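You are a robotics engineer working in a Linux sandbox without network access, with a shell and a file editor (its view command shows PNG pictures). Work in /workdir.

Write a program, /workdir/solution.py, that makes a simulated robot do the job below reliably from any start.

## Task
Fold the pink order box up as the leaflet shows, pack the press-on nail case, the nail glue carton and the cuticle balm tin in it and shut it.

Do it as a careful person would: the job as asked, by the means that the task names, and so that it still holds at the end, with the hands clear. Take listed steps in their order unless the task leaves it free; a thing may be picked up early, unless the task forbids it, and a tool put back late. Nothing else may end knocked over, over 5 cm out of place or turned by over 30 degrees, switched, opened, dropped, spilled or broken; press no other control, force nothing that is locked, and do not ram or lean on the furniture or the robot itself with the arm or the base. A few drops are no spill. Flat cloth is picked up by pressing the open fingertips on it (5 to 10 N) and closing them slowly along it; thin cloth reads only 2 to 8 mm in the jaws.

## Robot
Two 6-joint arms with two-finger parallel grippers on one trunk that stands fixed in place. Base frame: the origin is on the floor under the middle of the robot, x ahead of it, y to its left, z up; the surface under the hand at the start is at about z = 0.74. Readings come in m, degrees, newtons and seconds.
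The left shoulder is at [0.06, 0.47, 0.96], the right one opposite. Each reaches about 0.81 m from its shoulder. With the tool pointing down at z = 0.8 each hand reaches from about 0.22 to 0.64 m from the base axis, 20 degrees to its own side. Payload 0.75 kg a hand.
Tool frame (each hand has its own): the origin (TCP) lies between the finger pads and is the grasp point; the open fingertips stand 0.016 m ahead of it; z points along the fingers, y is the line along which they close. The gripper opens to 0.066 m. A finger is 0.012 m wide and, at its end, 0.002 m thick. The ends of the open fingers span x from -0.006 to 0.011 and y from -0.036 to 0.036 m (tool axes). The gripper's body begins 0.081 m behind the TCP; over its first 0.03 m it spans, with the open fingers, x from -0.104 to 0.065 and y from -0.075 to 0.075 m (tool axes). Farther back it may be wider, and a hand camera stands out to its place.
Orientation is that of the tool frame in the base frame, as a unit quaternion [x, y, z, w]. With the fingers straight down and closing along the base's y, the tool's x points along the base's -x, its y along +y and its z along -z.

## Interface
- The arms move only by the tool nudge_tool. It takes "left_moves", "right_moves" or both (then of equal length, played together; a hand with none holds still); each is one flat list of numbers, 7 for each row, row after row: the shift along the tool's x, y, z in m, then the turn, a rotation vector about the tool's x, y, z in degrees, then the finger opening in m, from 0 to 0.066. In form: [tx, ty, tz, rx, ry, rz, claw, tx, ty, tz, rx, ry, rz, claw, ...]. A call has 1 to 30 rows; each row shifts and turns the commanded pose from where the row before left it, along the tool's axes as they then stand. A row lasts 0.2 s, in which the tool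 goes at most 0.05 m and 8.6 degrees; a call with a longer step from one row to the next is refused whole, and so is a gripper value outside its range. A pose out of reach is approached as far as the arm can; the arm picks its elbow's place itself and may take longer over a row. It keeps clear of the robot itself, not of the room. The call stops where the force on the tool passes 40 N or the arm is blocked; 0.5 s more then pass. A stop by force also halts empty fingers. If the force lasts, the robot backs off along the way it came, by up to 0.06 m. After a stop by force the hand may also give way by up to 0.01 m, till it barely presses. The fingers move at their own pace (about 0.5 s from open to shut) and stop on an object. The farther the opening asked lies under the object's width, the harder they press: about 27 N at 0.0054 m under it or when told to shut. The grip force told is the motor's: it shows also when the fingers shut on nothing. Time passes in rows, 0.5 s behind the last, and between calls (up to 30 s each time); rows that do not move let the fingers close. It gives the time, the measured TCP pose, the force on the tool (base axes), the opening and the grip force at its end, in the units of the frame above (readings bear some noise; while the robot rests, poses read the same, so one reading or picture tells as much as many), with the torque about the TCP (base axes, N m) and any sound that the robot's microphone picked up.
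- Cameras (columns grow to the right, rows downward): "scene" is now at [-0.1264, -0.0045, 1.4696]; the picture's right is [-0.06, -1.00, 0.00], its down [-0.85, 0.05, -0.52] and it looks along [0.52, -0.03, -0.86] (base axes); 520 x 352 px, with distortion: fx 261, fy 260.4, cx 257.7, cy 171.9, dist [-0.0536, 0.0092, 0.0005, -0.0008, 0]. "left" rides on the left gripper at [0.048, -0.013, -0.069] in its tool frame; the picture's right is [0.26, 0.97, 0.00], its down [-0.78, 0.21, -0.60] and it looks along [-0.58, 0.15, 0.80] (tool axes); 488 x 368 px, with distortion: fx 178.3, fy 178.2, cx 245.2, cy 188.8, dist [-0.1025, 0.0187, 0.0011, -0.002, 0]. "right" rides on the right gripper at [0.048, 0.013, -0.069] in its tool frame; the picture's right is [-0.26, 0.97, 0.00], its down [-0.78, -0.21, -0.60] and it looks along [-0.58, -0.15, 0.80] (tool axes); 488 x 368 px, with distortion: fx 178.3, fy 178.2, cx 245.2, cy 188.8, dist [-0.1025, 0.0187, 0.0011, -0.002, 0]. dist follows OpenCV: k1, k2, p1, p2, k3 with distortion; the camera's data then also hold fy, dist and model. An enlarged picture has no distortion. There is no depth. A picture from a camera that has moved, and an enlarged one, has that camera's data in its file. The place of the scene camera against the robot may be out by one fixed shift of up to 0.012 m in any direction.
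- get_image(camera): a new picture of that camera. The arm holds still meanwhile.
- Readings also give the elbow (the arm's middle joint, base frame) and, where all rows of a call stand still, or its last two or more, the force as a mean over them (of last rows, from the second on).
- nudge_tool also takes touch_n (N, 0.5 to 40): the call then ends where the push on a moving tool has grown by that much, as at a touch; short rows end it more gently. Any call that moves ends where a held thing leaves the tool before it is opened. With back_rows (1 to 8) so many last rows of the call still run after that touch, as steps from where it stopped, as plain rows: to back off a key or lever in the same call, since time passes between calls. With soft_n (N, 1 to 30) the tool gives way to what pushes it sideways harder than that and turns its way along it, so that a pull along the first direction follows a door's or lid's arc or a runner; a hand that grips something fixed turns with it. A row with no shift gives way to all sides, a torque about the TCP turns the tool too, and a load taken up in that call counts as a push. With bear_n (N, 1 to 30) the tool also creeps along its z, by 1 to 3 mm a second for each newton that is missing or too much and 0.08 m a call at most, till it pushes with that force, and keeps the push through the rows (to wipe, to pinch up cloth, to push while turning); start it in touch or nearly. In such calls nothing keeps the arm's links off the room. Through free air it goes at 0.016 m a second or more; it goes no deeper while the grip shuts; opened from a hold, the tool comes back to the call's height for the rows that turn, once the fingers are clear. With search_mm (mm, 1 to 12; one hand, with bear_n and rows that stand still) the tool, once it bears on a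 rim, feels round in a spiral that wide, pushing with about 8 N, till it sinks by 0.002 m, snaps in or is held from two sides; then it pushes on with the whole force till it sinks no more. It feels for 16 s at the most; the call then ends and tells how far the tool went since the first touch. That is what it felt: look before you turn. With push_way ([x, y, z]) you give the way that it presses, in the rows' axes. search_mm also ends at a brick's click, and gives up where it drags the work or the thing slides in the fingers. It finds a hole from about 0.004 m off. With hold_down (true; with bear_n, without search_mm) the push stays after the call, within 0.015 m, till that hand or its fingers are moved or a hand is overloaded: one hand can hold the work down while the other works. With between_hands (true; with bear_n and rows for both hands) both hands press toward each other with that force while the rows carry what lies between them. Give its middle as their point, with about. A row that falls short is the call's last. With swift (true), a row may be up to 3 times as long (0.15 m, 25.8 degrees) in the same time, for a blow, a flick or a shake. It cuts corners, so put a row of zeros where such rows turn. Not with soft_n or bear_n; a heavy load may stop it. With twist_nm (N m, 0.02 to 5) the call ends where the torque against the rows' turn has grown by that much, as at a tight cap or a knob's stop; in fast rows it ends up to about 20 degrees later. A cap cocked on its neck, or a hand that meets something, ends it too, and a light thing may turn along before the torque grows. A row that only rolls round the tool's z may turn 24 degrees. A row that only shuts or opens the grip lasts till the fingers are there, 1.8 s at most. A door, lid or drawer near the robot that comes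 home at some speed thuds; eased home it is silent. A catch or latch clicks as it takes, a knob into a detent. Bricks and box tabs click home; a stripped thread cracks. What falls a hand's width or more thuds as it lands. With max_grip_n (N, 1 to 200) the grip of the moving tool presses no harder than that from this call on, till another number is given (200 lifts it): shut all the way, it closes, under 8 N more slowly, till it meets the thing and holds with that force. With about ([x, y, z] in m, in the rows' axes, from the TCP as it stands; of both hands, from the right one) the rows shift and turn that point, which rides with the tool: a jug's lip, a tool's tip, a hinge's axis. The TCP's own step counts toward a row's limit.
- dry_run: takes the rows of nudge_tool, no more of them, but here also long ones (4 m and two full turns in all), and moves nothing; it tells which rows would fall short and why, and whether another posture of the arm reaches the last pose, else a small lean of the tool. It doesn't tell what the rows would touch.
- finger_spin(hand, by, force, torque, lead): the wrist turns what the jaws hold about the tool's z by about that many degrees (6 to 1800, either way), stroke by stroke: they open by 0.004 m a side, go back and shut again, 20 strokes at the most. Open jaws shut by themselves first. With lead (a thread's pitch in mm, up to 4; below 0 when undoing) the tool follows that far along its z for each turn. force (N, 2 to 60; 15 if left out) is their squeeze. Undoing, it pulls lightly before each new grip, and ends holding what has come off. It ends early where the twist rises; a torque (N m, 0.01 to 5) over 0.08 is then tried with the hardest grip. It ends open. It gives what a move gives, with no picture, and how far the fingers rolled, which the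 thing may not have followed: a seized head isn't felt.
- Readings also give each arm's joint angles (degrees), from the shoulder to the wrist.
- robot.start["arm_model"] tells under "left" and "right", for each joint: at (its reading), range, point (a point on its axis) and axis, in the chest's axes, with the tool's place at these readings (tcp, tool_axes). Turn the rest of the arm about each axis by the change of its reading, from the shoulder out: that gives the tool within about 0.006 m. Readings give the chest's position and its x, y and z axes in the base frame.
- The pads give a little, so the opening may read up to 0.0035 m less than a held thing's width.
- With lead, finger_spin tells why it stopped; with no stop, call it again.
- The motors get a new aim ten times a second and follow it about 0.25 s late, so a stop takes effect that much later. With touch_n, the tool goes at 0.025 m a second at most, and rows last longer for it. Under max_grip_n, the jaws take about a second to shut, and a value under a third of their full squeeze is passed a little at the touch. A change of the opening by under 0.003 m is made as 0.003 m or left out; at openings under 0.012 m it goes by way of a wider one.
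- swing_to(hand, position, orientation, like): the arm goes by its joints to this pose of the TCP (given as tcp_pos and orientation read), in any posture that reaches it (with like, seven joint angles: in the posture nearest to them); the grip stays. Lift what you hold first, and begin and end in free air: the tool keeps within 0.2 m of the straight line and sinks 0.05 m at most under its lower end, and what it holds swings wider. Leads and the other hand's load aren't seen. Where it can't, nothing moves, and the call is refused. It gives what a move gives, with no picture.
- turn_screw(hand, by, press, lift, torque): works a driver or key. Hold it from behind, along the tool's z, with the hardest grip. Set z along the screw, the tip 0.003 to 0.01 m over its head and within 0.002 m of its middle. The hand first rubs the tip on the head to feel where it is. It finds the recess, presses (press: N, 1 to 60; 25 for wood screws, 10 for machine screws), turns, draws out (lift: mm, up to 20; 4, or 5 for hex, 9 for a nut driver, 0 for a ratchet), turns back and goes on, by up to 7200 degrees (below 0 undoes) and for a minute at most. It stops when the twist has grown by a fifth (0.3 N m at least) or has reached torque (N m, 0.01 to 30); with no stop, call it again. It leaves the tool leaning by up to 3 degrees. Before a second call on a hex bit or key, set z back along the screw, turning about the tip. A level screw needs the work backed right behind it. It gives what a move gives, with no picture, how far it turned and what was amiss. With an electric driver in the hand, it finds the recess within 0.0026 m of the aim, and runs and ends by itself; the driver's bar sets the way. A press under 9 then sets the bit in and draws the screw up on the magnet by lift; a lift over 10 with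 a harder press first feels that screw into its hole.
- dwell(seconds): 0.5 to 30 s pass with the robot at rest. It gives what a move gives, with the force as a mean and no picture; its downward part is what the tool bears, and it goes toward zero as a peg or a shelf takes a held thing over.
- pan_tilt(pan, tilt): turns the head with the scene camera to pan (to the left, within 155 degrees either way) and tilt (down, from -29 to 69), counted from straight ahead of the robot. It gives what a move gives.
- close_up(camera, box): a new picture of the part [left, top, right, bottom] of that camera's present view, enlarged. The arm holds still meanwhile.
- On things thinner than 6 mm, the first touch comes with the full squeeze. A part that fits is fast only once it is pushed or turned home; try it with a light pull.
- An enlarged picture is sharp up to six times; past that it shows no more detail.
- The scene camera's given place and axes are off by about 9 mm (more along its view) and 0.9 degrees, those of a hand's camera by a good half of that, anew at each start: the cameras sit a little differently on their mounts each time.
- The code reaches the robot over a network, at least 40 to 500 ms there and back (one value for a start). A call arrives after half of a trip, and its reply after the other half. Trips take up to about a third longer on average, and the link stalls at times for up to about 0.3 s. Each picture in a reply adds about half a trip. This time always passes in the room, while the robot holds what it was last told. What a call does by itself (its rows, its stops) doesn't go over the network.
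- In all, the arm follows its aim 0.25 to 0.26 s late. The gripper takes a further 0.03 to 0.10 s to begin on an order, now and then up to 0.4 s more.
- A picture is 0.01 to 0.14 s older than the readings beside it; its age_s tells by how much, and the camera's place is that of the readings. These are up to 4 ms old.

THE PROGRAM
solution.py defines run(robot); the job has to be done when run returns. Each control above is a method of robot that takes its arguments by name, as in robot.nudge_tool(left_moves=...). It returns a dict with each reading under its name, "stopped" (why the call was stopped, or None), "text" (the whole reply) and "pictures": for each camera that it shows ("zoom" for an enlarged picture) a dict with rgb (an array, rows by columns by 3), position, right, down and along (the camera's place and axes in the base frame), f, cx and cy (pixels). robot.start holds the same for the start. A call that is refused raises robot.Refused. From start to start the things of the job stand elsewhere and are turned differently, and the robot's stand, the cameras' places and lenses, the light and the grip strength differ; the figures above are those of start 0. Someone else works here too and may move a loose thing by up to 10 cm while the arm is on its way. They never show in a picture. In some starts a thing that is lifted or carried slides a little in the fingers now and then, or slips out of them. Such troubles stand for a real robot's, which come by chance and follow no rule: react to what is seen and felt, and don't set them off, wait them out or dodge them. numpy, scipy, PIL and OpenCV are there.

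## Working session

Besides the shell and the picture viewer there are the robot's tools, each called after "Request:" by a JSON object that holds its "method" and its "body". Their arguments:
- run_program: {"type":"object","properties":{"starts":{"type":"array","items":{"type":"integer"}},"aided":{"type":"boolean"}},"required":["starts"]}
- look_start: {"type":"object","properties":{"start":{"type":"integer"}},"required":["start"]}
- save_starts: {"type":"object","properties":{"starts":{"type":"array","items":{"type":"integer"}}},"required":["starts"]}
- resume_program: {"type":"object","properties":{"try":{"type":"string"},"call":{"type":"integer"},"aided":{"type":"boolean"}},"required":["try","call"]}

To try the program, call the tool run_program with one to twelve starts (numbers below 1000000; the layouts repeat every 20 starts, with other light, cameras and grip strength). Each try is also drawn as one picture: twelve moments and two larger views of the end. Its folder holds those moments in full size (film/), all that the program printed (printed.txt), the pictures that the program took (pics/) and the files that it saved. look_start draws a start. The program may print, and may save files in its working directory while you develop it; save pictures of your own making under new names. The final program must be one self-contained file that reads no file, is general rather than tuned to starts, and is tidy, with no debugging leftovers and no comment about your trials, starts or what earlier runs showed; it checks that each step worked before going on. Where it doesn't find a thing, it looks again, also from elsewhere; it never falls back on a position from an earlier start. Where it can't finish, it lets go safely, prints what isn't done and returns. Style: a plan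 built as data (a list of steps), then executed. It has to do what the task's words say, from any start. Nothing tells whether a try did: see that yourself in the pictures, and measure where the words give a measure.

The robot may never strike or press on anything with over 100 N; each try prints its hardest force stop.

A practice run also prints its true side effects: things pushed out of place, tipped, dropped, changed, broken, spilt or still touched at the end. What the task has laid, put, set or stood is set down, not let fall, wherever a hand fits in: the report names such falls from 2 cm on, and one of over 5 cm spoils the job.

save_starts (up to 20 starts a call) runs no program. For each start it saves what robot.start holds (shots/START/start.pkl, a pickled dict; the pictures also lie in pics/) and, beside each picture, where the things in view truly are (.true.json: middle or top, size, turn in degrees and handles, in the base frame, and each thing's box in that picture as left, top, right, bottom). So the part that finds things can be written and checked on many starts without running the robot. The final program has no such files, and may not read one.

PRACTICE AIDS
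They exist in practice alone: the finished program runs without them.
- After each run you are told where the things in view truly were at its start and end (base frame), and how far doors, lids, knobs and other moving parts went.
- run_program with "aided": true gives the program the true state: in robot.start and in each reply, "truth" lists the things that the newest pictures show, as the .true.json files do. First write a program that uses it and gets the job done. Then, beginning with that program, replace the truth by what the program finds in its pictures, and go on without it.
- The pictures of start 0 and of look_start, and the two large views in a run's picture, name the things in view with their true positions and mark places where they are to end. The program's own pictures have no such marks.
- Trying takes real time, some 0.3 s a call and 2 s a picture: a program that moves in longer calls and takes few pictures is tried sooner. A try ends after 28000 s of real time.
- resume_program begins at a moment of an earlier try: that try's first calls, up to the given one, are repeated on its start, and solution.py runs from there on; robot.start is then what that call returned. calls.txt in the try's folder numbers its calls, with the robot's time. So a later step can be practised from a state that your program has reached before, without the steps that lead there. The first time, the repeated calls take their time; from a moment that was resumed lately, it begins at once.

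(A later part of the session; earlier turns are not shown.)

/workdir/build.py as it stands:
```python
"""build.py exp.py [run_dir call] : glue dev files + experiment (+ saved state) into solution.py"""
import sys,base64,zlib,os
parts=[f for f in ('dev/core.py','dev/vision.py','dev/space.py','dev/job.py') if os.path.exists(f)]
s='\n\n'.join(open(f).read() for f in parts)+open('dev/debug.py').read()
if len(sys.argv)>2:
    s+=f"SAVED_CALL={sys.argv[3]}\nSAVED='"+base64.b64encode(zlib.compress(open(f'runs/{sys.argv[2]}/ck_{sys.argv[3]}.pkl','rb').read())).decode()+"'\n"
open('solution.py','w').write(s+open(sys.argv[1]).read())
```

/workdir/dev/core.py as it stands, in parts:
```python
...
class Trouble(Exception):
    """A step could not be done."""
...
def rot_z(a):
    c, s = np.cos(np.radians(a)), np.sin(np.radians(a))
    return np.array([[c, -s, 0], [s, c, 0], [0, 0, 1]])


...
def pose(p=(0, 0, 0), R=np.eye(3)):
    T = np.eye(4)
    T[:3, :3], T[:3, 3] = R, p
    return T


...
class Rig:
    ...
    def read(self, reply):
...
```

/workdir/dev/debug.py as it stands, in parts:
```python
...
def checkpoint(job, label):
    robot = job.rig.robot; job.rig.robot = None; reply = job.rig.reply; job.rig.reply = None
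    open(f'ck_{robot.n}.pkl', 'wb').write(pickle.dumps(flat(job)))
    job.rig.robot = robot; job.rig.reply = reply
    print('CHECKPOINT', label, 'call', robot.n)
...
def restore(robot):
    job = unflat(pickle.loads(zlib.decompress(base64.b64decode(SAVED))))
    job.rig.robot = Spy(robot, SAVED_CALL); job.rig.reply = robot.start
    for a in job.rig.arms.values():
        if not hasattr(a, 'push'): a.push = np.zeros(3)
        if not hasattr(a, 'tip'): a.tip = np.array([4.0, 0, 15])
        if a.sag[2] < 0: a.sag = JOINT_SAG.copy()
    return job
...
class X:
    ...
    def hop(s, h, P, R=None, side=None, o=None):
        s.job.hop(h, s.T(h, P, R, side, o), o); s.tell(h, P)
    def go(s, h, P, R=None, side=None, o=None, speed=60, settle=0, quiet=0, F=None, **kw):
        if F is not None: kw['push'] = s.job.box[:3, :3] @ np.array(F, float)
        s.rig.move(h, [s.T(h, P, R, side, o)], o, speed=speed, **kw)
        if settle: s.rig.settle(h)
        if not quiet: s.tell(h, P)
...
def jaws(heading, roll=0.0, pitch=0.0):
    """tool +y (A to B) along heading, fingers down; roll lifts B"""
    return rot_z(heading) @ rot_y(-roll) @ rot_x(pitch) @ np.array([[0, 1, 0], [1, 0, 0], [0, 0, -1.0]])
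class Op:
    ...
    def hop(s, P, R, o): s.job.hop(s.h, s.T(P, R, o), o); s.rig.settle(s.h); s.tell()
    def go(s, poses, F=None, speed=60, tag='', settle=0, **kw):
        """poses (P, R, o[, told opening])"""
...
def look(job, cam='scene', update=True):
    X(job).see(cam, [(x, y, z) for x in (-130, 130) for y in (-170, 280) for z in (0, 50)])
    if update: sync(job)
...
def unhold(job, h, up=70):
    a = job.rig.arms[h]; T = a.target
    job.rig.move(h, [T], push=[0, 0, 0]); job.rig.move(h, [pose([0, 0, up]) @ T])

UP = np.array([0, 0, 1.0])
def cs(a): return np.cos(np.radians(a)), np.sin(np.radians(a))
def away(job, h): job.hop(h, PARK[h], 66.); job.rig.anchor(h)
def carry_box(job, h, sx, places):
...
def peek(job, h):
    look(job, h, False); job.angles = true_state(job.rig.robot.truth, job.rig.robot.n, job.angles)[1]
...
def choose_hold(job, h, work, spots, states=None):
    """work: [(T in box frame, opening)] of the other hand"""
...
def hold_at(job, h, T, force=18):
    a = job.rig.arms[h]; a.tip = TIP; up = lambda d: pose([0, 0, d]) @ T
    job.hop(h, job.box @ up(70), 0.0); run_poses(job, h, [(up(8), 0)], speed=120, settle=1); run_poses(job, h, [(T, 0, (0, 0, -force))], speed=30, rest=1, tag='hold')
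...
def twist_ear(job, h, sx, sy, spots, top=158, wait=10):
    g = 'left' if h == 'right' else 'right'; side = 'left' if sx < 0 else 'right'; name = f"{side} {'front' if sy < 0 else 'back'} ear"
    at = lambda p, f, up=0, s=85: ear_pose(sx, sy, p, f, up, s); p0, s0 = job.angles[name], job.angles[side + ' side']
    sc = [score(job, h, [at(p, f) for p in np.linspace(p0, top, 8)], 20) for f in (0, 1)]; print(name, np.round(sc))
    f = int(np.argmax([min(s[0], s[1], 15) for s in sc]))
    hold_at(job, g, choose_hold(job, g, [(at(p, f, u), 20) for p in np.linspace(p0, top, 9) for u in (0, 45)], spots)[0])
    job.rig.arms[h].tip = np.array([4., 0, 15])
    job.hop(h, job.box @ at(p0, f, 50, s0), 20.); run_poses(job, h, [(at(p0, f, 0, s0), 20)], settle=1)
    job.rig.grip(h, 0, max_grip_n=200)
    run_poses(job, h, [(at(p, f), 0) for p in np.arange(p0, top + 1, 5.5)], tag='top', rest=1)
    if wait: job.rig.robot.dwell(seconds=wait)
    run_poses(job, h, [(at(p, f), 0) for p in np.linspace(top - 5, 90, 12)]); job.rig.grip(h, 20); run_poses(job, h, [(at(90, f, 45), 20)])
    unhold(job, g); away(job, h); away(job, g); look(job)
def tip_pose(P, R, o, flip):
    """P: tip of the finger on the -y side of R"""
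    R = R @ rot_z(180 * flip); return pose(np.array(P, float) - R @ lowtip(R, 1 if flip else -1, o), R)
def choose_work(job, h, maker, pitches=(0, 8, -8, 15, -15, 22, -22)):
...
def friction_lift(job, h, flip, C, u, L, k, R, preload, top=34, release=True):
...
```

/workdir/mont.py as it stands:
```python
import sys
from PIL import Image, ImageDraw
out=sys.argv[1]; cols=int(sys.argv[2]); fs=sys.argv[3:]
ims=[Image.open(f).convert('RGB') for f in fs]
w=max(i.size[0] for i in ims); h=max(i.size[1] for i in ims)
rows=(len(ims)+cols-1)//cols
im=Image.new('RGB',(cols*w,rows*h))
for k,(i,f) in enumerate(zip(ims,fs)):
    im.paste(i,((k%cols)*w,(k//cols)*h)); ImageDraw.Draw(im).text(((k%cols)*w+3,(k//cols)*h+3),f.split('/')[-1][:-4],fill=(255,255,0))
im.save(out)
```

Request:
{"method": "resume_program", "body": {"try": "034_start5", "call": 334, "aided": true}}

```text
start 5: the program ran to its end; ended at 830 s after 49 calls; force stops 1, the hardest at 44 N; side effects: order box is still touched; order box inner is still touched; picture: runs/038_start5/film.png
truly, at the start (base frame, m): pink order box middle [0.327, -0.139, 0.741], turned -146.0 degrees; press-on nail case middle [0.509, -0.004, 0.756], turned -132.0 degrees; pink order box inside top [0.328, -0.14, 0.743], turned -146.0 degrees; nail glue carton middle [0.45, 0.05, 0.756], turned -132.0 degrees; cuticle balm tin middle [0.394, 0.1, 0.756], turned -132.0 degrees; pink order box left front ear middle [0.362, -0.003, 0.741], turned to -0.0 degrees (shut 90.0, open 0.0); order board middle [0.45, 0.05, 0.744], turned -132.0 degrees; pink order box back wall middle [0.378, -0.214, 0.741], turned to -0.0 degrees (shut 90.0, open 0.0); pink order box right side middle [0.24, -0.198, 0.741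], turned to -0.0 degrees (shut 90.0, open 0.0); pink order box front wall middle [0.276, -0.064, 0.741], turned to -0.0 degrees (shut 90.0, open 0.0); pink order box inner wall middle [0.246, -0.02, 0.741], turned to 0.0 degrees (shut 90.0, open 0.0); pink order box left side middle [0.414, -0.08, 0.741], turned to -0.0 degrees (shut 90.0, open 0.0); pink order box wall top middle [0.261, -0.042, 0.741], turned to -0.0 degrees (shut 90.0, open 0.0); pink order box right back ear middle [0.29, -0.272, 0.741], turned to 0.0 degrees (shut 90.0, open 0.0); pink order box right front ear middle [0.188, -0.121, 0.741], turned to -0.0 degrees (shut 90.0, open 0.0); pink order box left back ear middle [0.464, -0.154, 0.741], turned to 0.0 degrees (shut 90.0, open 0.0)
truly, at the end (base frame, m): pink order box middle [0.321, -0.113, 0.742], turned -157.0 degrees; press-on nail case middle [0.509, -0.003, 0.756], turned -132.0 degrees; pink order box inside top [0.322, -0.115, 0.743], turned -157.0 degrees; nail glue carton middle [0.45, 0.05, 0.756], turned -132.0 degrees; cuticle balm tin middle [0.395, 0.101, 0.756], turned -132.0 degrees; pink order box inner wall middle [0.301, -0.066, 0.788], turned to 12.7 degrees (shut 90.0, open 0.0); pink order box wall top middle [0.29, -0.041, 0.787], turned to 94.6 degrees (shut 90.0, open 0.0); pink order box back wall middle [0.357, -0.196, 0.742], turned to 0.0 degrees (shut 90.0, open 0.0); pink order box front wall middle [0.292, -0.045, 0.764], turned to 71.6 degrees (shut 90.0, open 0.0); pink order box right back ear middle [0.296, -0.192, 0.765], turned to 90.8 degrees (shut 90.0, open 0.0); pink order box left back ear middle [0.396, -0.149, 0.765], turned to 91.1 degrees (shut 90.0, open 0.0); pink order box right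 front ear middle [0.248, -0.076, 0.765], turned to 90.3 degrees (shut 90.0, open 0.0); pink order box left front ear middle [0.344, -0.036, 0.765], turned to 92.7 degrees (shut 90.0, open 0.0); pink order box right side middle [0.246, -0.145, 0.765], turned to 90.5 degrees (shut 90.0, open 0.0); pink order box left side middle [0.396, -0.081, 0.765], turned to 90.5 degrees (shut 90.0, open 0.0); pink order box lid middle [0.391, -0.274, 0.742], turned to -0.0 degrees (shut 90.0, open 0.0)
truly, parts that move: pink order box left front ear turns from 90 (shut) to 0 (open) degrees: -0 at the start, -0 to 120.8 on the way, 92.7 at the end; pink order box back wall turns from 90 (shut) to 0 (open) degrees: -0 at the start, -0 to 0.1 on the way, 0 at the end; pink order box right side turns from 90 (shut) to 0 (open) degrees: -0 at the start, -0 to 91.3 on the way, 90.5 at the end; pink order box front wall turns from 90 (shut) to 0 (open) degrees: -0 at the start, -0 to 94.5 on the way, 71.6 at the end; pink order box inner wall turns from 90 (shut) to 0 (open) degrees: 0 at the start, 0 to 29.7 on the way, 12.7 at the end; pink order box left side turns from 90 (shut) to 0 (open) degrees: -0 at the start, -0 to 91.7 on the way, 90.5 at the end; pink order box wall top turns from 90 (shut) to 0 (open) degrees: -0 at the start, -0 to 94.6 on the way, 94.6 at the end; pink order box right back ear turns from 90 (shut) to 0 (open) degrees: 0 at the start, 0 to 90.8 on the way, 90.8 at the end
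[0.6 0.1 0.6] F [  1. -14.   2.] gap 59.6
   SEE 354 left inner wall 24.0; wall top 21.0; front wall 2.3
   SEE 356 left inner wall 8.7; wall top 7.0; front wall 0.6
  c1 err [-1.4 -0.4  0. ] rot [-0.   0.1  0.3] F [  2. -18.   2.] gap 66.0
   SEE 359 left box [0.319, -0.111, 0.741] -157.0 tilt 0; inner wall 29.7; wall top 46.3; front wall 24.9
  c2 err [-1.8 -1.9 -1.3] rot [-0.3 -0.   0.5] F [  2. -18.   2.] gap 66.0
   SEE 361 left inner wall 26.3; wall top 89.8; front wall 20.6
   SEE 364 left inner wall 13.1; wall top 53.8; front wall 9.0
CHECKPOINT curled call 365
  s1 err [-1.7  1.3 -0.5] rot [-0.  -0.4  1. ] F [-2.  3. -4.] gap 66.0
   SEE 367 left front wall 39.1
  s2 err [-2.5  3.4 -0.2] rot [ 0.3 -0.1  1.2] F [-0.  4. -3.] gap 66.0
   SEE 369 left box [0.32, -0.111, 0.741] -157.0 tilt 0; wall top 49.3; front wall 91.9; right front ear 106.0; left front ear 104.4; left side 78.1
CHECKPOINT front up call 369
  r1 err [-2.3  4.5  0.2] rot [0.4 0.  0.9] F [-1.  7. -3.] gap 43.5
   SEE 371 left wall top 52.4; front wall 93.2; right front ear 121.5; left front ear 110.2; right side 82.1
  r2 err [-2.6  4.7  6.1] rot [ 1.  -0.1  1. ] F [  1. -15.  10.] gap 41.4
   SEE 373 left inner wall 16.2; wall top 57.2; front wall 94.4; right front ear 131.5; left front ear 118.8; right side 81.4; left side 78.7
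   # 374 ['stopped in row 6 (left hand): the force on the tool passed its limit at 44 N (the readings are from after the stop); the commanded pose is now the measured one']
  r4 err [0. 0. 0.] rot [0. 0. 0.] F [-1. -0.  8.] gap 37.7
   SEE 375 left box [0.321, -0.112, 0.741] -157.0 tilt 0; inner wall 19.2; wall top 58.2; right front ear 126.3; left front ear 120.8; right side 80.6; left side 80.0
  r6 err [-3.2 16.3 34.7] rot [ 5.5 -0.4  1.5] F [  0. -11.  21.] gap 24.2
   SEE 377 left box [0.321, -0.113, 0.741] -157.0 tilt 0; inner wall 21.0; wall top 59.5; front wall 93.8; right front ear 122.3; left front ear 119.5; left side 81.4
  r8 err [-3.3 15.4 36.4] rot [ 4.9 -0.4  1.3] F [-3. 11. 18.] gap 8.3
   SEE 379 left inner wall 11.6; wall top 88.1; front wall 85.3; right front ear 116.0; left front ear 116.7; right side 90.9; left side 91.0
0.0
   SEE 381 left inner wall 9.7; wall top 86.9; front wall 89.6; right front ear 117.0; left front ear 120.1; left side 91.7
   SEE 383 left box [0.321, -0.113, 0.742] -157.0 tilt 0; inner wall 12.7; wall top 94.6; front wall 71.6; right front ear 90.5; left front ear 92.9; left side 90.5
CHECKPOINT rolled call 383
```

```bash
cd /workdir
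cat >> dev/debug.py <<'E'
def fold_panel(job, h, name, at, heading, L, k, top, wait, spots, tilt=10, preload=8, finish=True):
    g = 'left' if h == 'right' else 'right'
    u = rot_z(heading)[:, 0]; C = np.r_[at, 1.5]; r = L - 10; rad = lambda th: u * cs(th)[0] + UP * cs(th)[1]; tan = lambda th: rad(th + 90)
    def way(th, pitch, dz=0):
        t = np.interp(th, [20, 70], [2.4, tilt]); psi = min(t + 5.7, 90 - th); edge = C + L * rad(th) - 2 * tan(th); d = min(10, (edge[2] - 1.5) / max(cs(psi)[0], 0.1))
        return edge - d * rad(90 - psi) + dz, jaws(heading + 180, t, pitch), float(np.interp(th, [45, 90], [58, 36]))
    out = C + (L + 5.6) * u - 1.3 * UP
    p, f, W = choose_work(job, h, lambda p: [(out, jaws(heading + 180, 2.4, p), 66)] + [way(th, p) for th in np.linspace(20, top, 7)])
    hold_at(job, g, choose_hold(job, g, W + [(pose([0, 0, 50]) @ T, o) for T, o in W[::3]], spots, [{name: a} for a in (0, 90, 120, top)])[0])
    R = jaws(heading + 180, 2.4, p); th0 = job.angles[name]; dz = 0
    job.hop(h, job.box @ tip_pose((out if th0 < 20 else way(th0 - 12, p)[0]) + 60 * UP, R, 66, f), 66.)
    for attempt in range(4):
        if job.angles[name] > 6: break
        dz = friction_lift(job, h, f, C, u, L, k, R, preload, 38)
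    th0 = job.angles[name]
    if th0 < 6: raise Trouble('no lift')
    force = lambda th: (8 + 0.4 * th) * k / np.interp(th, [60, 85], [L, r]) * tan(th) - np.interp(th, [30, 60], [4, 0]) * rad(th)
    go(job, h, f, [(out + 2.5 * UP + dz, R, 66) if th0 < 20 else way(th0 - 12, p)], settle=1)
    go(job, h, f, [(*way(th, p, dz), force(th) * (th > th0) - 3 * u * (th == th0 < 20)) for th in np.linspace(th0, top, 26)], rest=2, tag='swept', max_grip_n=200); peek(job, h)
    if wait: job.rig.read(job.rig.robot.dwell(seconds=wait)); peek(job, h)
    go(job, h, f, [(*way(th, p)[:2], 36, 0 * UP) for th in np.arange(top - 10, 0.6 * top - 25, -10)]); P, R, o = way(0.6 * top - 25, p); go(job, h, f, [(P + 10 * u + 60 * UP, R, 36)])
    unhold(job, g); away(job, h); away(job, g); look(job)
E
cp e.py e_front.py
cat > e.py <<'E'
def run(robot):
    job=restore(robot); away(job,'right'); unhold(job,'left'); away(job,'left'); look(job)
    fold_panel(job,'right','right side',(81.5,35),0,47.2,6,150,30,[(x,y) for x in (-20,10) for y in (-50,-35)])
    fold_panel(job,'right','left side',(-81.5,35),180,47.2,6,150,30,[(x,y) for x in (-10,20,45) for y in (-50,-35)])
    checkpoint(job,'sides')
E
python3 build.py e.py 029_start5 191
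```

```text
(no output)
```

Request:
{"method": "resume_program", "body": {"try": "029_start5", "call": 191, "aided": true}}

```text
start 5: the program ran to its end; ended at 561 s after 53 calls; force stops 0; side effects: none; picture: runs/039_start5/film.png
truly, at the start (base frame, m): pink order box middle [0.327, -0.139, 0.741], turned -146.0 degrees; press-on nail case middle [0.509, -0.004, 0.756], turned -132.0 degrees; pink order box inside top [0.328, -0.14, 0.743], turned -146.0 degrees; nail glue carton middle [0.45, 0.05, 0.756], turned -132.0 degrees; cuticle balm tin middle [0.394, 0.1, 0.756], turned -132.0 degrees; pink order box left front ear middle [0.362, -0.003, 0.741], turned to -0.0 degrees (shut 90.0, open 0.0); order board middle [0.45, 0.05, 0.744], turned -132.0 degrees; pink order box back wall middle [0.378, -0.214, 0.741], turned to -0.0 degrees (shut 90.0, open 0.0); pink order box right side middle [0.24, -0.198, 0.741], turned to -0.0 degrees (shut 90.0, open 0.0); pink order box front wall middle [0.276, -0.064, 0.741], turned to -0.0 degrees (shut 90.0, open 0.0); pink order box inner wall middle [0.246, -0.02, 0.741], turned to 0.0 degrees (shut 90.0, open 0.0); pink order box left side middle [0.414, -0.08, 0.741], turned to -0.0 degrees (shut 90.0, open 0.0); pink order box wall top middle [0.261, -0.042, 0.741], turned to -0.0 degrees (shut 90.0, open 0.0); pink order box right back ear middle [0.29, -0.272, 0.741], turned to 0.0 degrees (shut 90.0, open 0.0); pink order box right front ear middle [0.188, -0.121, 0.741], turned to -0.0 degrees (shut 90.0, open 0.0); pink order box left back ear middle [0.464, -0.154, 0.741], turned to 0.0 degrees (shut 90.0, open 0.0)
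truly, at the end (base frame, m): pink order box middle [0.336, -0.155, 0.742], turned -128.0 degrees; press-on nail case middle [0.509, -0.004, 0.756], turned -132.0 degrees; pink order box inside top [0.337, -0.156, 0.743], turned -128.0 degrees; nail glue carton middle [0.45, 0.05, 0.756], turned -132.0 degrees; cuticle balm tin middle [0.394, 0.1, 0.756], turned -132.0 degrees; pink order box right back ear middle [0.346, -0.282, 0.766], turned to -33.6 degrees (shut 90.0, open 0.0); pink order box right lid wing middle [0.419, -0.338, 0.742], turned to 0.0 degrees (shut 90.0, open 0.0); pink order box right side middle [0.287, -0.218, 0.765], turned to 92.6 degrees (shut 90.0, open 0.0); pink order box right front ear middle [0.208, -0.178, 0.766], turned to -33.6 degrees (shut 90.0, open 0.0); pink order box back wall middle [0.408, -0.21, 0.742], turned to -0.0 degrees (shut 90.0, open 0.0); pink order box lid middle [0.475, -0.262, 0.742], turned to 0.0 degrees (shut 90.0, open 0.0); pink order box lid flap middle [0.539, -0.311, 0.742], turned to -0.0 degrees (shut 90.0, open 0.0); order box leaflet middle [0.637, -0.428, 0.873], turned -132.0 degrees; pink order box left back ear middle [0.461, -0.139, 0.765], turned to -13.4 degrees (shut 90.0, open 0.0); pink order box front wall middle [0.264, -0.1, 0.742], turned to 0.0 degrees (shut 90.0, open 0.0); pink order box left side middle [0.386, -0.089, 0.765], turned to 87.5 degrees (shut 90.0, open 0.0)
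truly, parts that move: pink order box left front ear turns from 90 (shut) to 0 (open) degrees: -0 at the start, -27.9 to -0 on the way, -13.4 at the end; pink order box back wall turns from 90 (shut) to 0 (open) degrees: -0 at the start, -0 to -0 on the way, -0 at the end; pink order box right side turns from 90 (shut) to 0 (open) degrees: -0 at the start, -0 to 155.1 on the way, 92.6 at the end; pink order box front wall turns from 90 (shut) to 0 (open) degrees: -0 at the start, -0 to -0 on the way, 0 at the end; pink order box inner wall turns from 90 (shut) to 0 (open) degrees: 0 at the start, 0 to 0 on the way, -0 at the end; pink order box left side turns from 90 (shut) to 0 (open) degrees: -0 at the start, -0 to 146.6 on the way, 87.5 at the end; pink order box wall top turns from 90 (shut) to 0 (open) degrees: -0 at the start, -0 to -0 on the way, -0 at the end; pink order box right back ear turns from 90 (shut) to 0 (open) degrees: 0 at the start, -60.4 to 0 on the way, -33.6 at the end
   SEE 198 scene box [0.337, -0.148, 0.742] -127.0 tilt 0; right back ear -1.0; right side 83.0; right front ear -1.0; left back ear -1.2; left side 76.6
   moved [-4.3  4. ] 3.6 now [ 330.1 -147.8 -126.8]
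   work (0, 0) [13. 51.]
   hold ((-20, -50), 60, 25, 240) slack,other,walls,plate,low [16. 29. 31. 32. 51.]
  hold err [-0.8 -1.4  1.4] rot [-0.4  0.1  0.1] F [-2. -3. 25.] gap 0.0
  swept err [-5.3  0.9  2. ] rot [0.3 1.1 0.2] F [ 7. -1. 13.] gap 36.1
   SEE 210 right box [0.337, -0.149, 0.741] -127.0 tilt 0; right back ear -49.1; right side 152.3; right front ear -49.1; left front ear -1.2
   SEE 212 right box [0.337, -0.149, 0.741] -126.0 tilt 0; right back ear -60.4; right side 155.1; right front ear -60.4
   SEE 221 scene box [0.338, -0.151, 0.742] -126.0 tilt 0; right back ear -33.6; right side 92.6; right front ear -33.6
   moved [1.3 2.3] 0.2 now [ 331.2 -150.2 -126.6]
   work (0, 1) [ 17. 143.]
   hold ((-10, -35), 100, 38, 300) slack,other,walls,plate,low [ 9. 20.  8. 15. 28.]
  hold err [-1.3 -1.1  1.4] rot [-0.1  0.1  0.4] F [-6. -9. 21.] gap 0.0
  swept err [0.3 0.1 2.3] rot [ 0.4 -0.4 -0.1] F [-17.   2.   7.] gap 37.7
   SEE 233 right box [0.337, -0.152, 0.741] -127.0 tilt 0; left back ear -22.5; left side 144.6; left front ear -22.6
   SEE 235 right box [0.336, -0.154, 0.741] -128.0 tilt 0; left back ear -27.9; left side 146.6; left front ear -27.9
   SEE 244 scene box [0.336, -0.155, 0.742] -128.0 tilt 0; left back ear -13.4; left side 87.5
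   moved [4.3 1.1] -1.3 now [ 329.5 -154.3 -127.9]
CHECKPOINT sides call 244
```

```bash
cd /workdir
python3 - <<'E'
s=open('e_front.py').read().replace("def run(robot):\n    job=restore(robot); h=","def front(job):\n    h=")
open('dev/debug.py','a').write(s)
s=open('dev/debug.py').read().replace("s=85: ear_pose","s=min(87, job.angles[side + ' side']): ear_pose")
open('dev/debug.py','w').write(s)
E
cat > e.py <<'E'
def run(robot):
    job=restore(robot); job.angles['left front ear']=-13.4
    carry_box(job,'right',-1,[(328,-165,-145),(345,-163,-172)]); away(job,'right'); look(job)
    twist_ear(job,'right',1,1,[(x,y) for x in (-50,0) for y in (-150,-100,-40)],156)
    twist_ear(job,'right',-1,1,[(x,y) for x in (50,0) for y in (-150,-100,-40)],156)
    twist_ear(job,'right',1,-1,[(x,y) for x in (-50,-25) for y in (-150,-135)],156)
    twist_ear(job,'right',-1,-1,[(x,y) for x in (50,25) for y in (-150,-135)],156)
    carry_box(job,'right',-1,[(325,-135,-165),(310,-112,-158)]); away(job,'right'); look(job)
    checkpoint(job,'ears'); print(job.angles)
    front(job)
E
python3 build.py e.py 039_start5 244
```

```text
(no output)
```

Request:
{"method": "resume_program", "body": {"try": "039_start5", "call": 244, "aided": true}}

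```text
start 5: the program ran to its end; ended at 953 s after 170 calls; force stops 0; side effects: order box is still touched; order box inner is still touched; picture: runs/040_start5/film.png
truly, at the start (base frame, m): pink order box middle [0.327, -0.139, 0.741], turned -146.0 degrees; press-on nail case middle [0.509, -0.004, 0.756], turned -132.0 degrees; pink order box inside top [0.328, -0.14, 0.743], turned -146.0 degrees; nail glue carton middle [0.45, 0.05, 0.756], turned -132.0 degrees; cuticle balm tin middle [0.394, 0.1, 0.756], turned -132.0 degrees; pink order box left front ear middle [0.362, -0.003, 0.741], turned to -0.0 degrees (shut 90.0, open 0.0); order board middle [0.45, 0.05, 0.744], turned -132.0 degrees; pink order box back wall middle [0.378, -0.214, 0.741], turned to -0.0 degrees (shut 90.0, open 0.0); pink order box right side middle [0.24, -0.198, 0.741], turned to -0.0 degrees (shut 90.0, open 0.0); pink order box front wall middle [0.276, -0.064, 0.741], turned to -0.0 degrees (shut 90.0, open 0.0); pink order box inner wall middle [0.246, -0.02, 0.741], turned to 0.0 degrees (shut 90.0, open 0.0); pink order box left side middle [0.414, -0.08, 0.741], turned to -0.0 degrees (shut 90.0, open 0.0); pink order box wall top middle [0.261, -0.042, 0.741], turned to -0.0 degrees (shut 90.0, open 0.0); pink order box right back ear middle [0.29, -0.272, 0.741], turned to 0.0 degrees (shut 90.0, open 0.0); pink order box right front ear middle [0.188, -0.121, 0.741], turned to -0.0 degrees (shut 90.0, open 0.0); pink order box left back ear middle [0.464, -0.154, 0.741], turned to 0.0 degrees (shut 90.0, open 0.0)
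truly, at the end (base frame, m): pink order box middle [0.32, -0.109, 0.742], turned -157.0 degrees; press-on nail case middle [0.509, -0.004, 0.756], turned -132.0 degrees; pink order box inside top [0.321, -0.11, 0.743], turned -157.0 degrees; nail glue carton middle [0.45, 0.05, 0.756], turned -132.0 degrees; cuticle balm tin middle [0.394, 0.1, 0.756], turned -132.0 degrees; pink order box inner wall middle [0.301, -0.063, 0.768], turned to 57.2 degrees (shut 90.0, open 0.0); pink order box front wall middle [0.294, -0.047, 0.765], turned to 88.5 degrees (shut 90.0, open 0.0); pink order box wall top middle [0.295, -0.049, 0.788], turned to 95.3 degrees (shut 90.0, open 0.0); pink order box back wall middle [0.356, -0.192, 0.742], turned to 0.0 degrees (shut 90.0, open 0.0); pink order box right front ear middle [0.247, -0.071, 0.765], turned to 89.5 degrees (shut 90.0, open 0.0); pink order box right back ear middle [0.295, -0.188, 0.765], turned to 89.9 degrees (shut 90.0, open 0.0); pink order box left front ear middle [0.343, -0.03, 0.765], turned to 89.5 degrees (shut 90.0, open 0.0); pink order box left back ear middle [0.395, -0.145, 0.765], turned to 90.2 degrees (shut 90.0, open 0.0); pink order box right side middle [0.245, -0.141, 0.765], turned to 90.3 degrees (shut 90.0, open 0.0); pink order box left side middle [0.395, -0.077, 0.765], turned to 90.3 degrees (shut 90.0, open 0.0); pink order box lid middle [0.389, -0.27, 0.742], turned to -0.0 degrees (shut 90.0, open 0.0)
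truly, parts that move: pink order box left front ear turns from 90 (shut) to 0 (open) degrees: -0 at the start, -27.9 to 150.5 on the way, 89.5 at the end; pink order box back wall turns from 90 (shut) to 0 (open) degrees: -0 at the start, -0.4 to 0.2 on the way, 0 at the end; pink order box right side turns from 90 (shut) to 0 (open) degrees: -0 at the start, -0 to 155.1 on the way, 90.3 at the end; pink order box front wall turns from 90 (shut) to 0 (open) degrees: -0 at the start, -1.2 to 90.9 on the way, 88.5 at the end; pink order box inner wall turns from 90 (shut) to 0 (open) degrees: 0 at the start, 0 to 64.1 on the way, 57.2 at the end; pink order box left side turns from 90 (shut) to 0 (open) degrees: -0 at the start, -0 to 146.6 on the way, 90.3 at the end; pink order box wall top turns from 90 (shut) to 0 (open) degrees: -0 at the start, -0.2 to 97.5 on the way, 95.3 at the end; pink order box right back ear turns from 90 (shut) to 0 (open) degrees: 0 at the start, -60.4 to 153.6 on the way, 89.9 at the end
 work (-8, 1) [ 6. 19.]
   hold ((0, 35), 280, 38, 330) slack,other,walls,plate,low [ 8. 14.  6. 75. 28.]
  hold err [0.5 0.8 2.8] rot [0.  0.2 0.3] F [10.  7. 34.] gap 0.0
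  down err [0.3 2.4 1. ] rot [ 0.4  0.1 -0.4] F [ 0. -9.  7.] gap 66.0
  edge err [0.1 0.9 0.1] rot [ 0.1  0.2 -0. ] F [  1. -16.   4.] gap 59.8
  lifted err [-0.1 -1.4 -4.3] rot [-0.   0.1  0.2] F [  1. -17.   2.] gap 59.8
   SEE 382 left box [0.319, -0.112, 0.741] -158.0 tilt 0; inner wall 18.7; wall top 19.7
   SEE 384 left front wall 0.6; inner wall 5.7; wall top 6.2
  c1 err [-1.4 -1.  -0.6] rot [ 0.1  0.2 -0. ] F [  1. -16.   2.] gap 66.0
   SEE 388 left box [0.321, -0.113, 0.741] -157.0 tilt 0; front wall 23.5; inner wall 27.2; wall top 47.6
  c2 err [-1.9 -1.5 -1.6] rot [-0.2  0.1  0.1] F [  2. -19.   2.] gap 66.0
   SEE 390 left front wall 18.8; inner wall 23.9; wall top 91.6
   SEE 395 left front wall 8.3; inner wall 11.6; wall top 55.0
CHECKPOINT curled call 396
  s1 err [-1.3 -4.2 -7.6] rot [-1.3 -0.4  0.4] F [-1. -3. -2.] gap 66.0
   SEE 398 left box [0.322, -0.113, 0.741] -157.0 tilt 0; front wall 30.3
  s2 err [-2.5  3.8 -0.9] rot [ 0.6 -0.1  0.6] F [-1.  1. -2.] gap 66.0
   SEE 400 left right front ear 92.6; front wall 90.6; left front ear 92.9
CHECKPOINT front up call 400
  r1 err [-2.4  4.2 -0.6] rot [0.5 0.1 0.6] F [-2.  6. -6.] gap 44.2
   SEE 402 left right front ear 95.7; left front ear 94.8; wall top 56.6
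  r2 err [-2.5  3.8  4.4] rot [ 0.9 -0.2  0.3] F [  1. -20.  10.] gap 41.9
   SEE 404 left right front ear 100.5; left front ear 99.2; inner wall 12.7; wall top 66.9
  r4 err [-1.9  2.5 -3.9] rot [0.6 0.2 0. ] F [  0. -13.   5.] gap 35.0
   SEE 406 left right side 89.6; left side 89.6; right front ear 92.0; front wall 89.6; left front ear 92.0; inner wall 37.9; wall top 92.6
   # 407 ['stopped in row 4 (left hand): the held thing left the tool; the commanded pose is now the measured one']
  r6 err [0. 0. 0.] rot [0. 0. 0.] F [-2. 14.  1.] gap 25.1
   SEE 408 left box [0.322, -0.112, 0.741] -157.0 tilt 0; right side 90.3; left side 90.3; front wall 90.5; inner wall 53.6; wall top 97.5
  r8 err [-1.2  4.2  6.2] rot [ 1.  -0.1 -0.4] F [-2. 17. -2.] gap 19.1
   SEE 410 left box [0.32, -0.109, 0.742] -157.0 tilt 0; right front ear 89.5; front wall 88.7; left front ear 89.5; inner wall 62.9; wall top 96.1
19.099999999999998
   SEE 412 left inner wall 64.1; wall top 95.2
   SEE 414 left box [0.32, -0.109, 0.741] -157.0 tilt 0; inner wall 57.4
CHECKPOINT rolled call 414
```

```bash
cd /workdir
grep CHECK runs/040_start5/printed.txt; python3 mont.py v/a.png 3 $(ls runs/040_start5/pics/*left.png | tail -6)
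```

```text
CHECKPOINT ears call 364
CHECKPOINT curled call 396
CHECKPOINT front up call 400
CHECKPOINT rolled call 414
```

View /workdir/v/a.png

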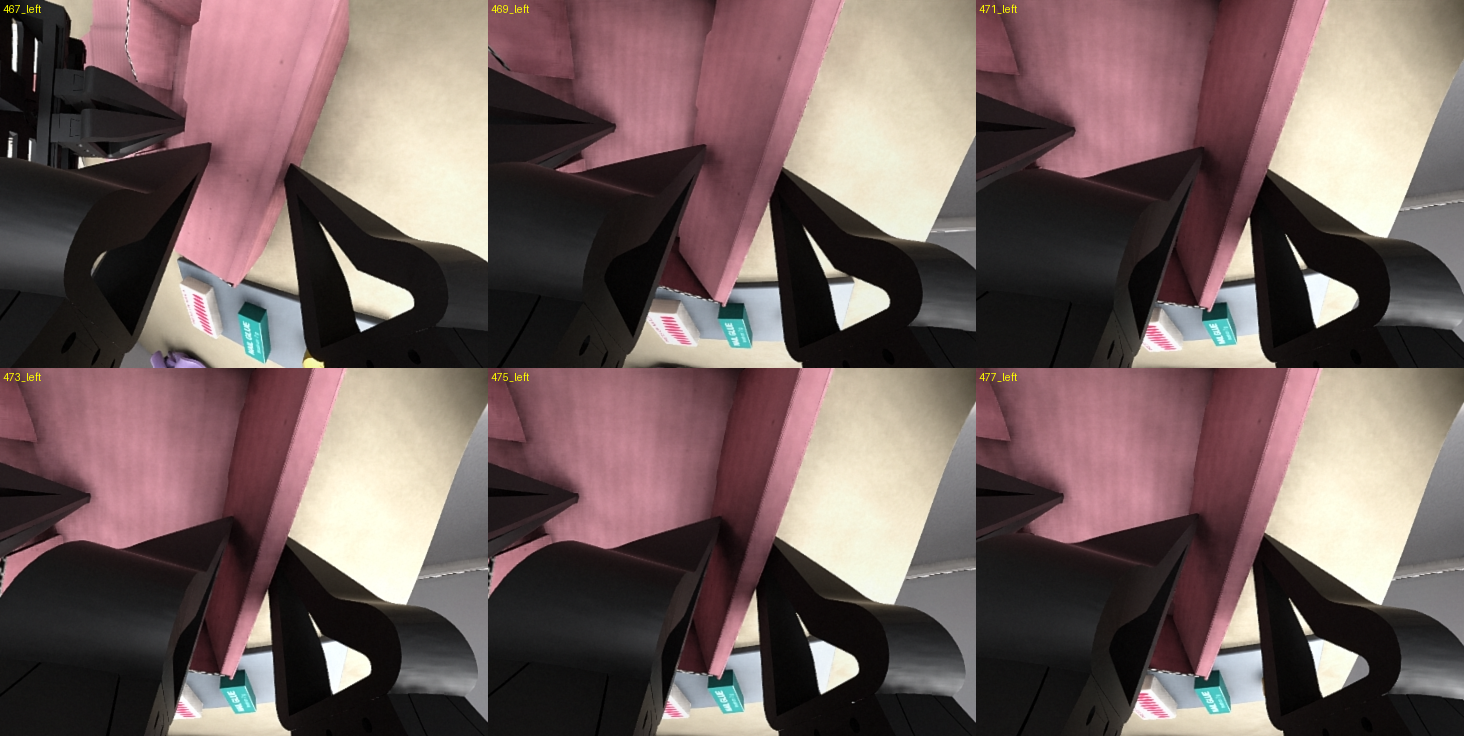

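```bash
cd /workdir && wc -l dev/*.py *.py
```

```text
   247 dev/core.py
   356 dev/debug.py
     5 dev/handmodel.py
   115 dev/job.py
    17 dev/kin0.py
    27 dev/lib0.py
    54 dev/lib1.py
    50 dev/space.py
    53 dev/vis0.py
   280 dev/vision.py
    25 an1.py
    40 an2.py
    21 an3.py
    57 an4.py
    28 an5.py
     7 an6.py
     7 build.py
    16 carve.py
    10 e.py
    31 e_front.py
    20 geo.py
    10 mont.py
    13 rect.py
  1066 solution.py
     6 t.py
    23 top.py
    21 tops.py
    11 util.py
  2616 total
```

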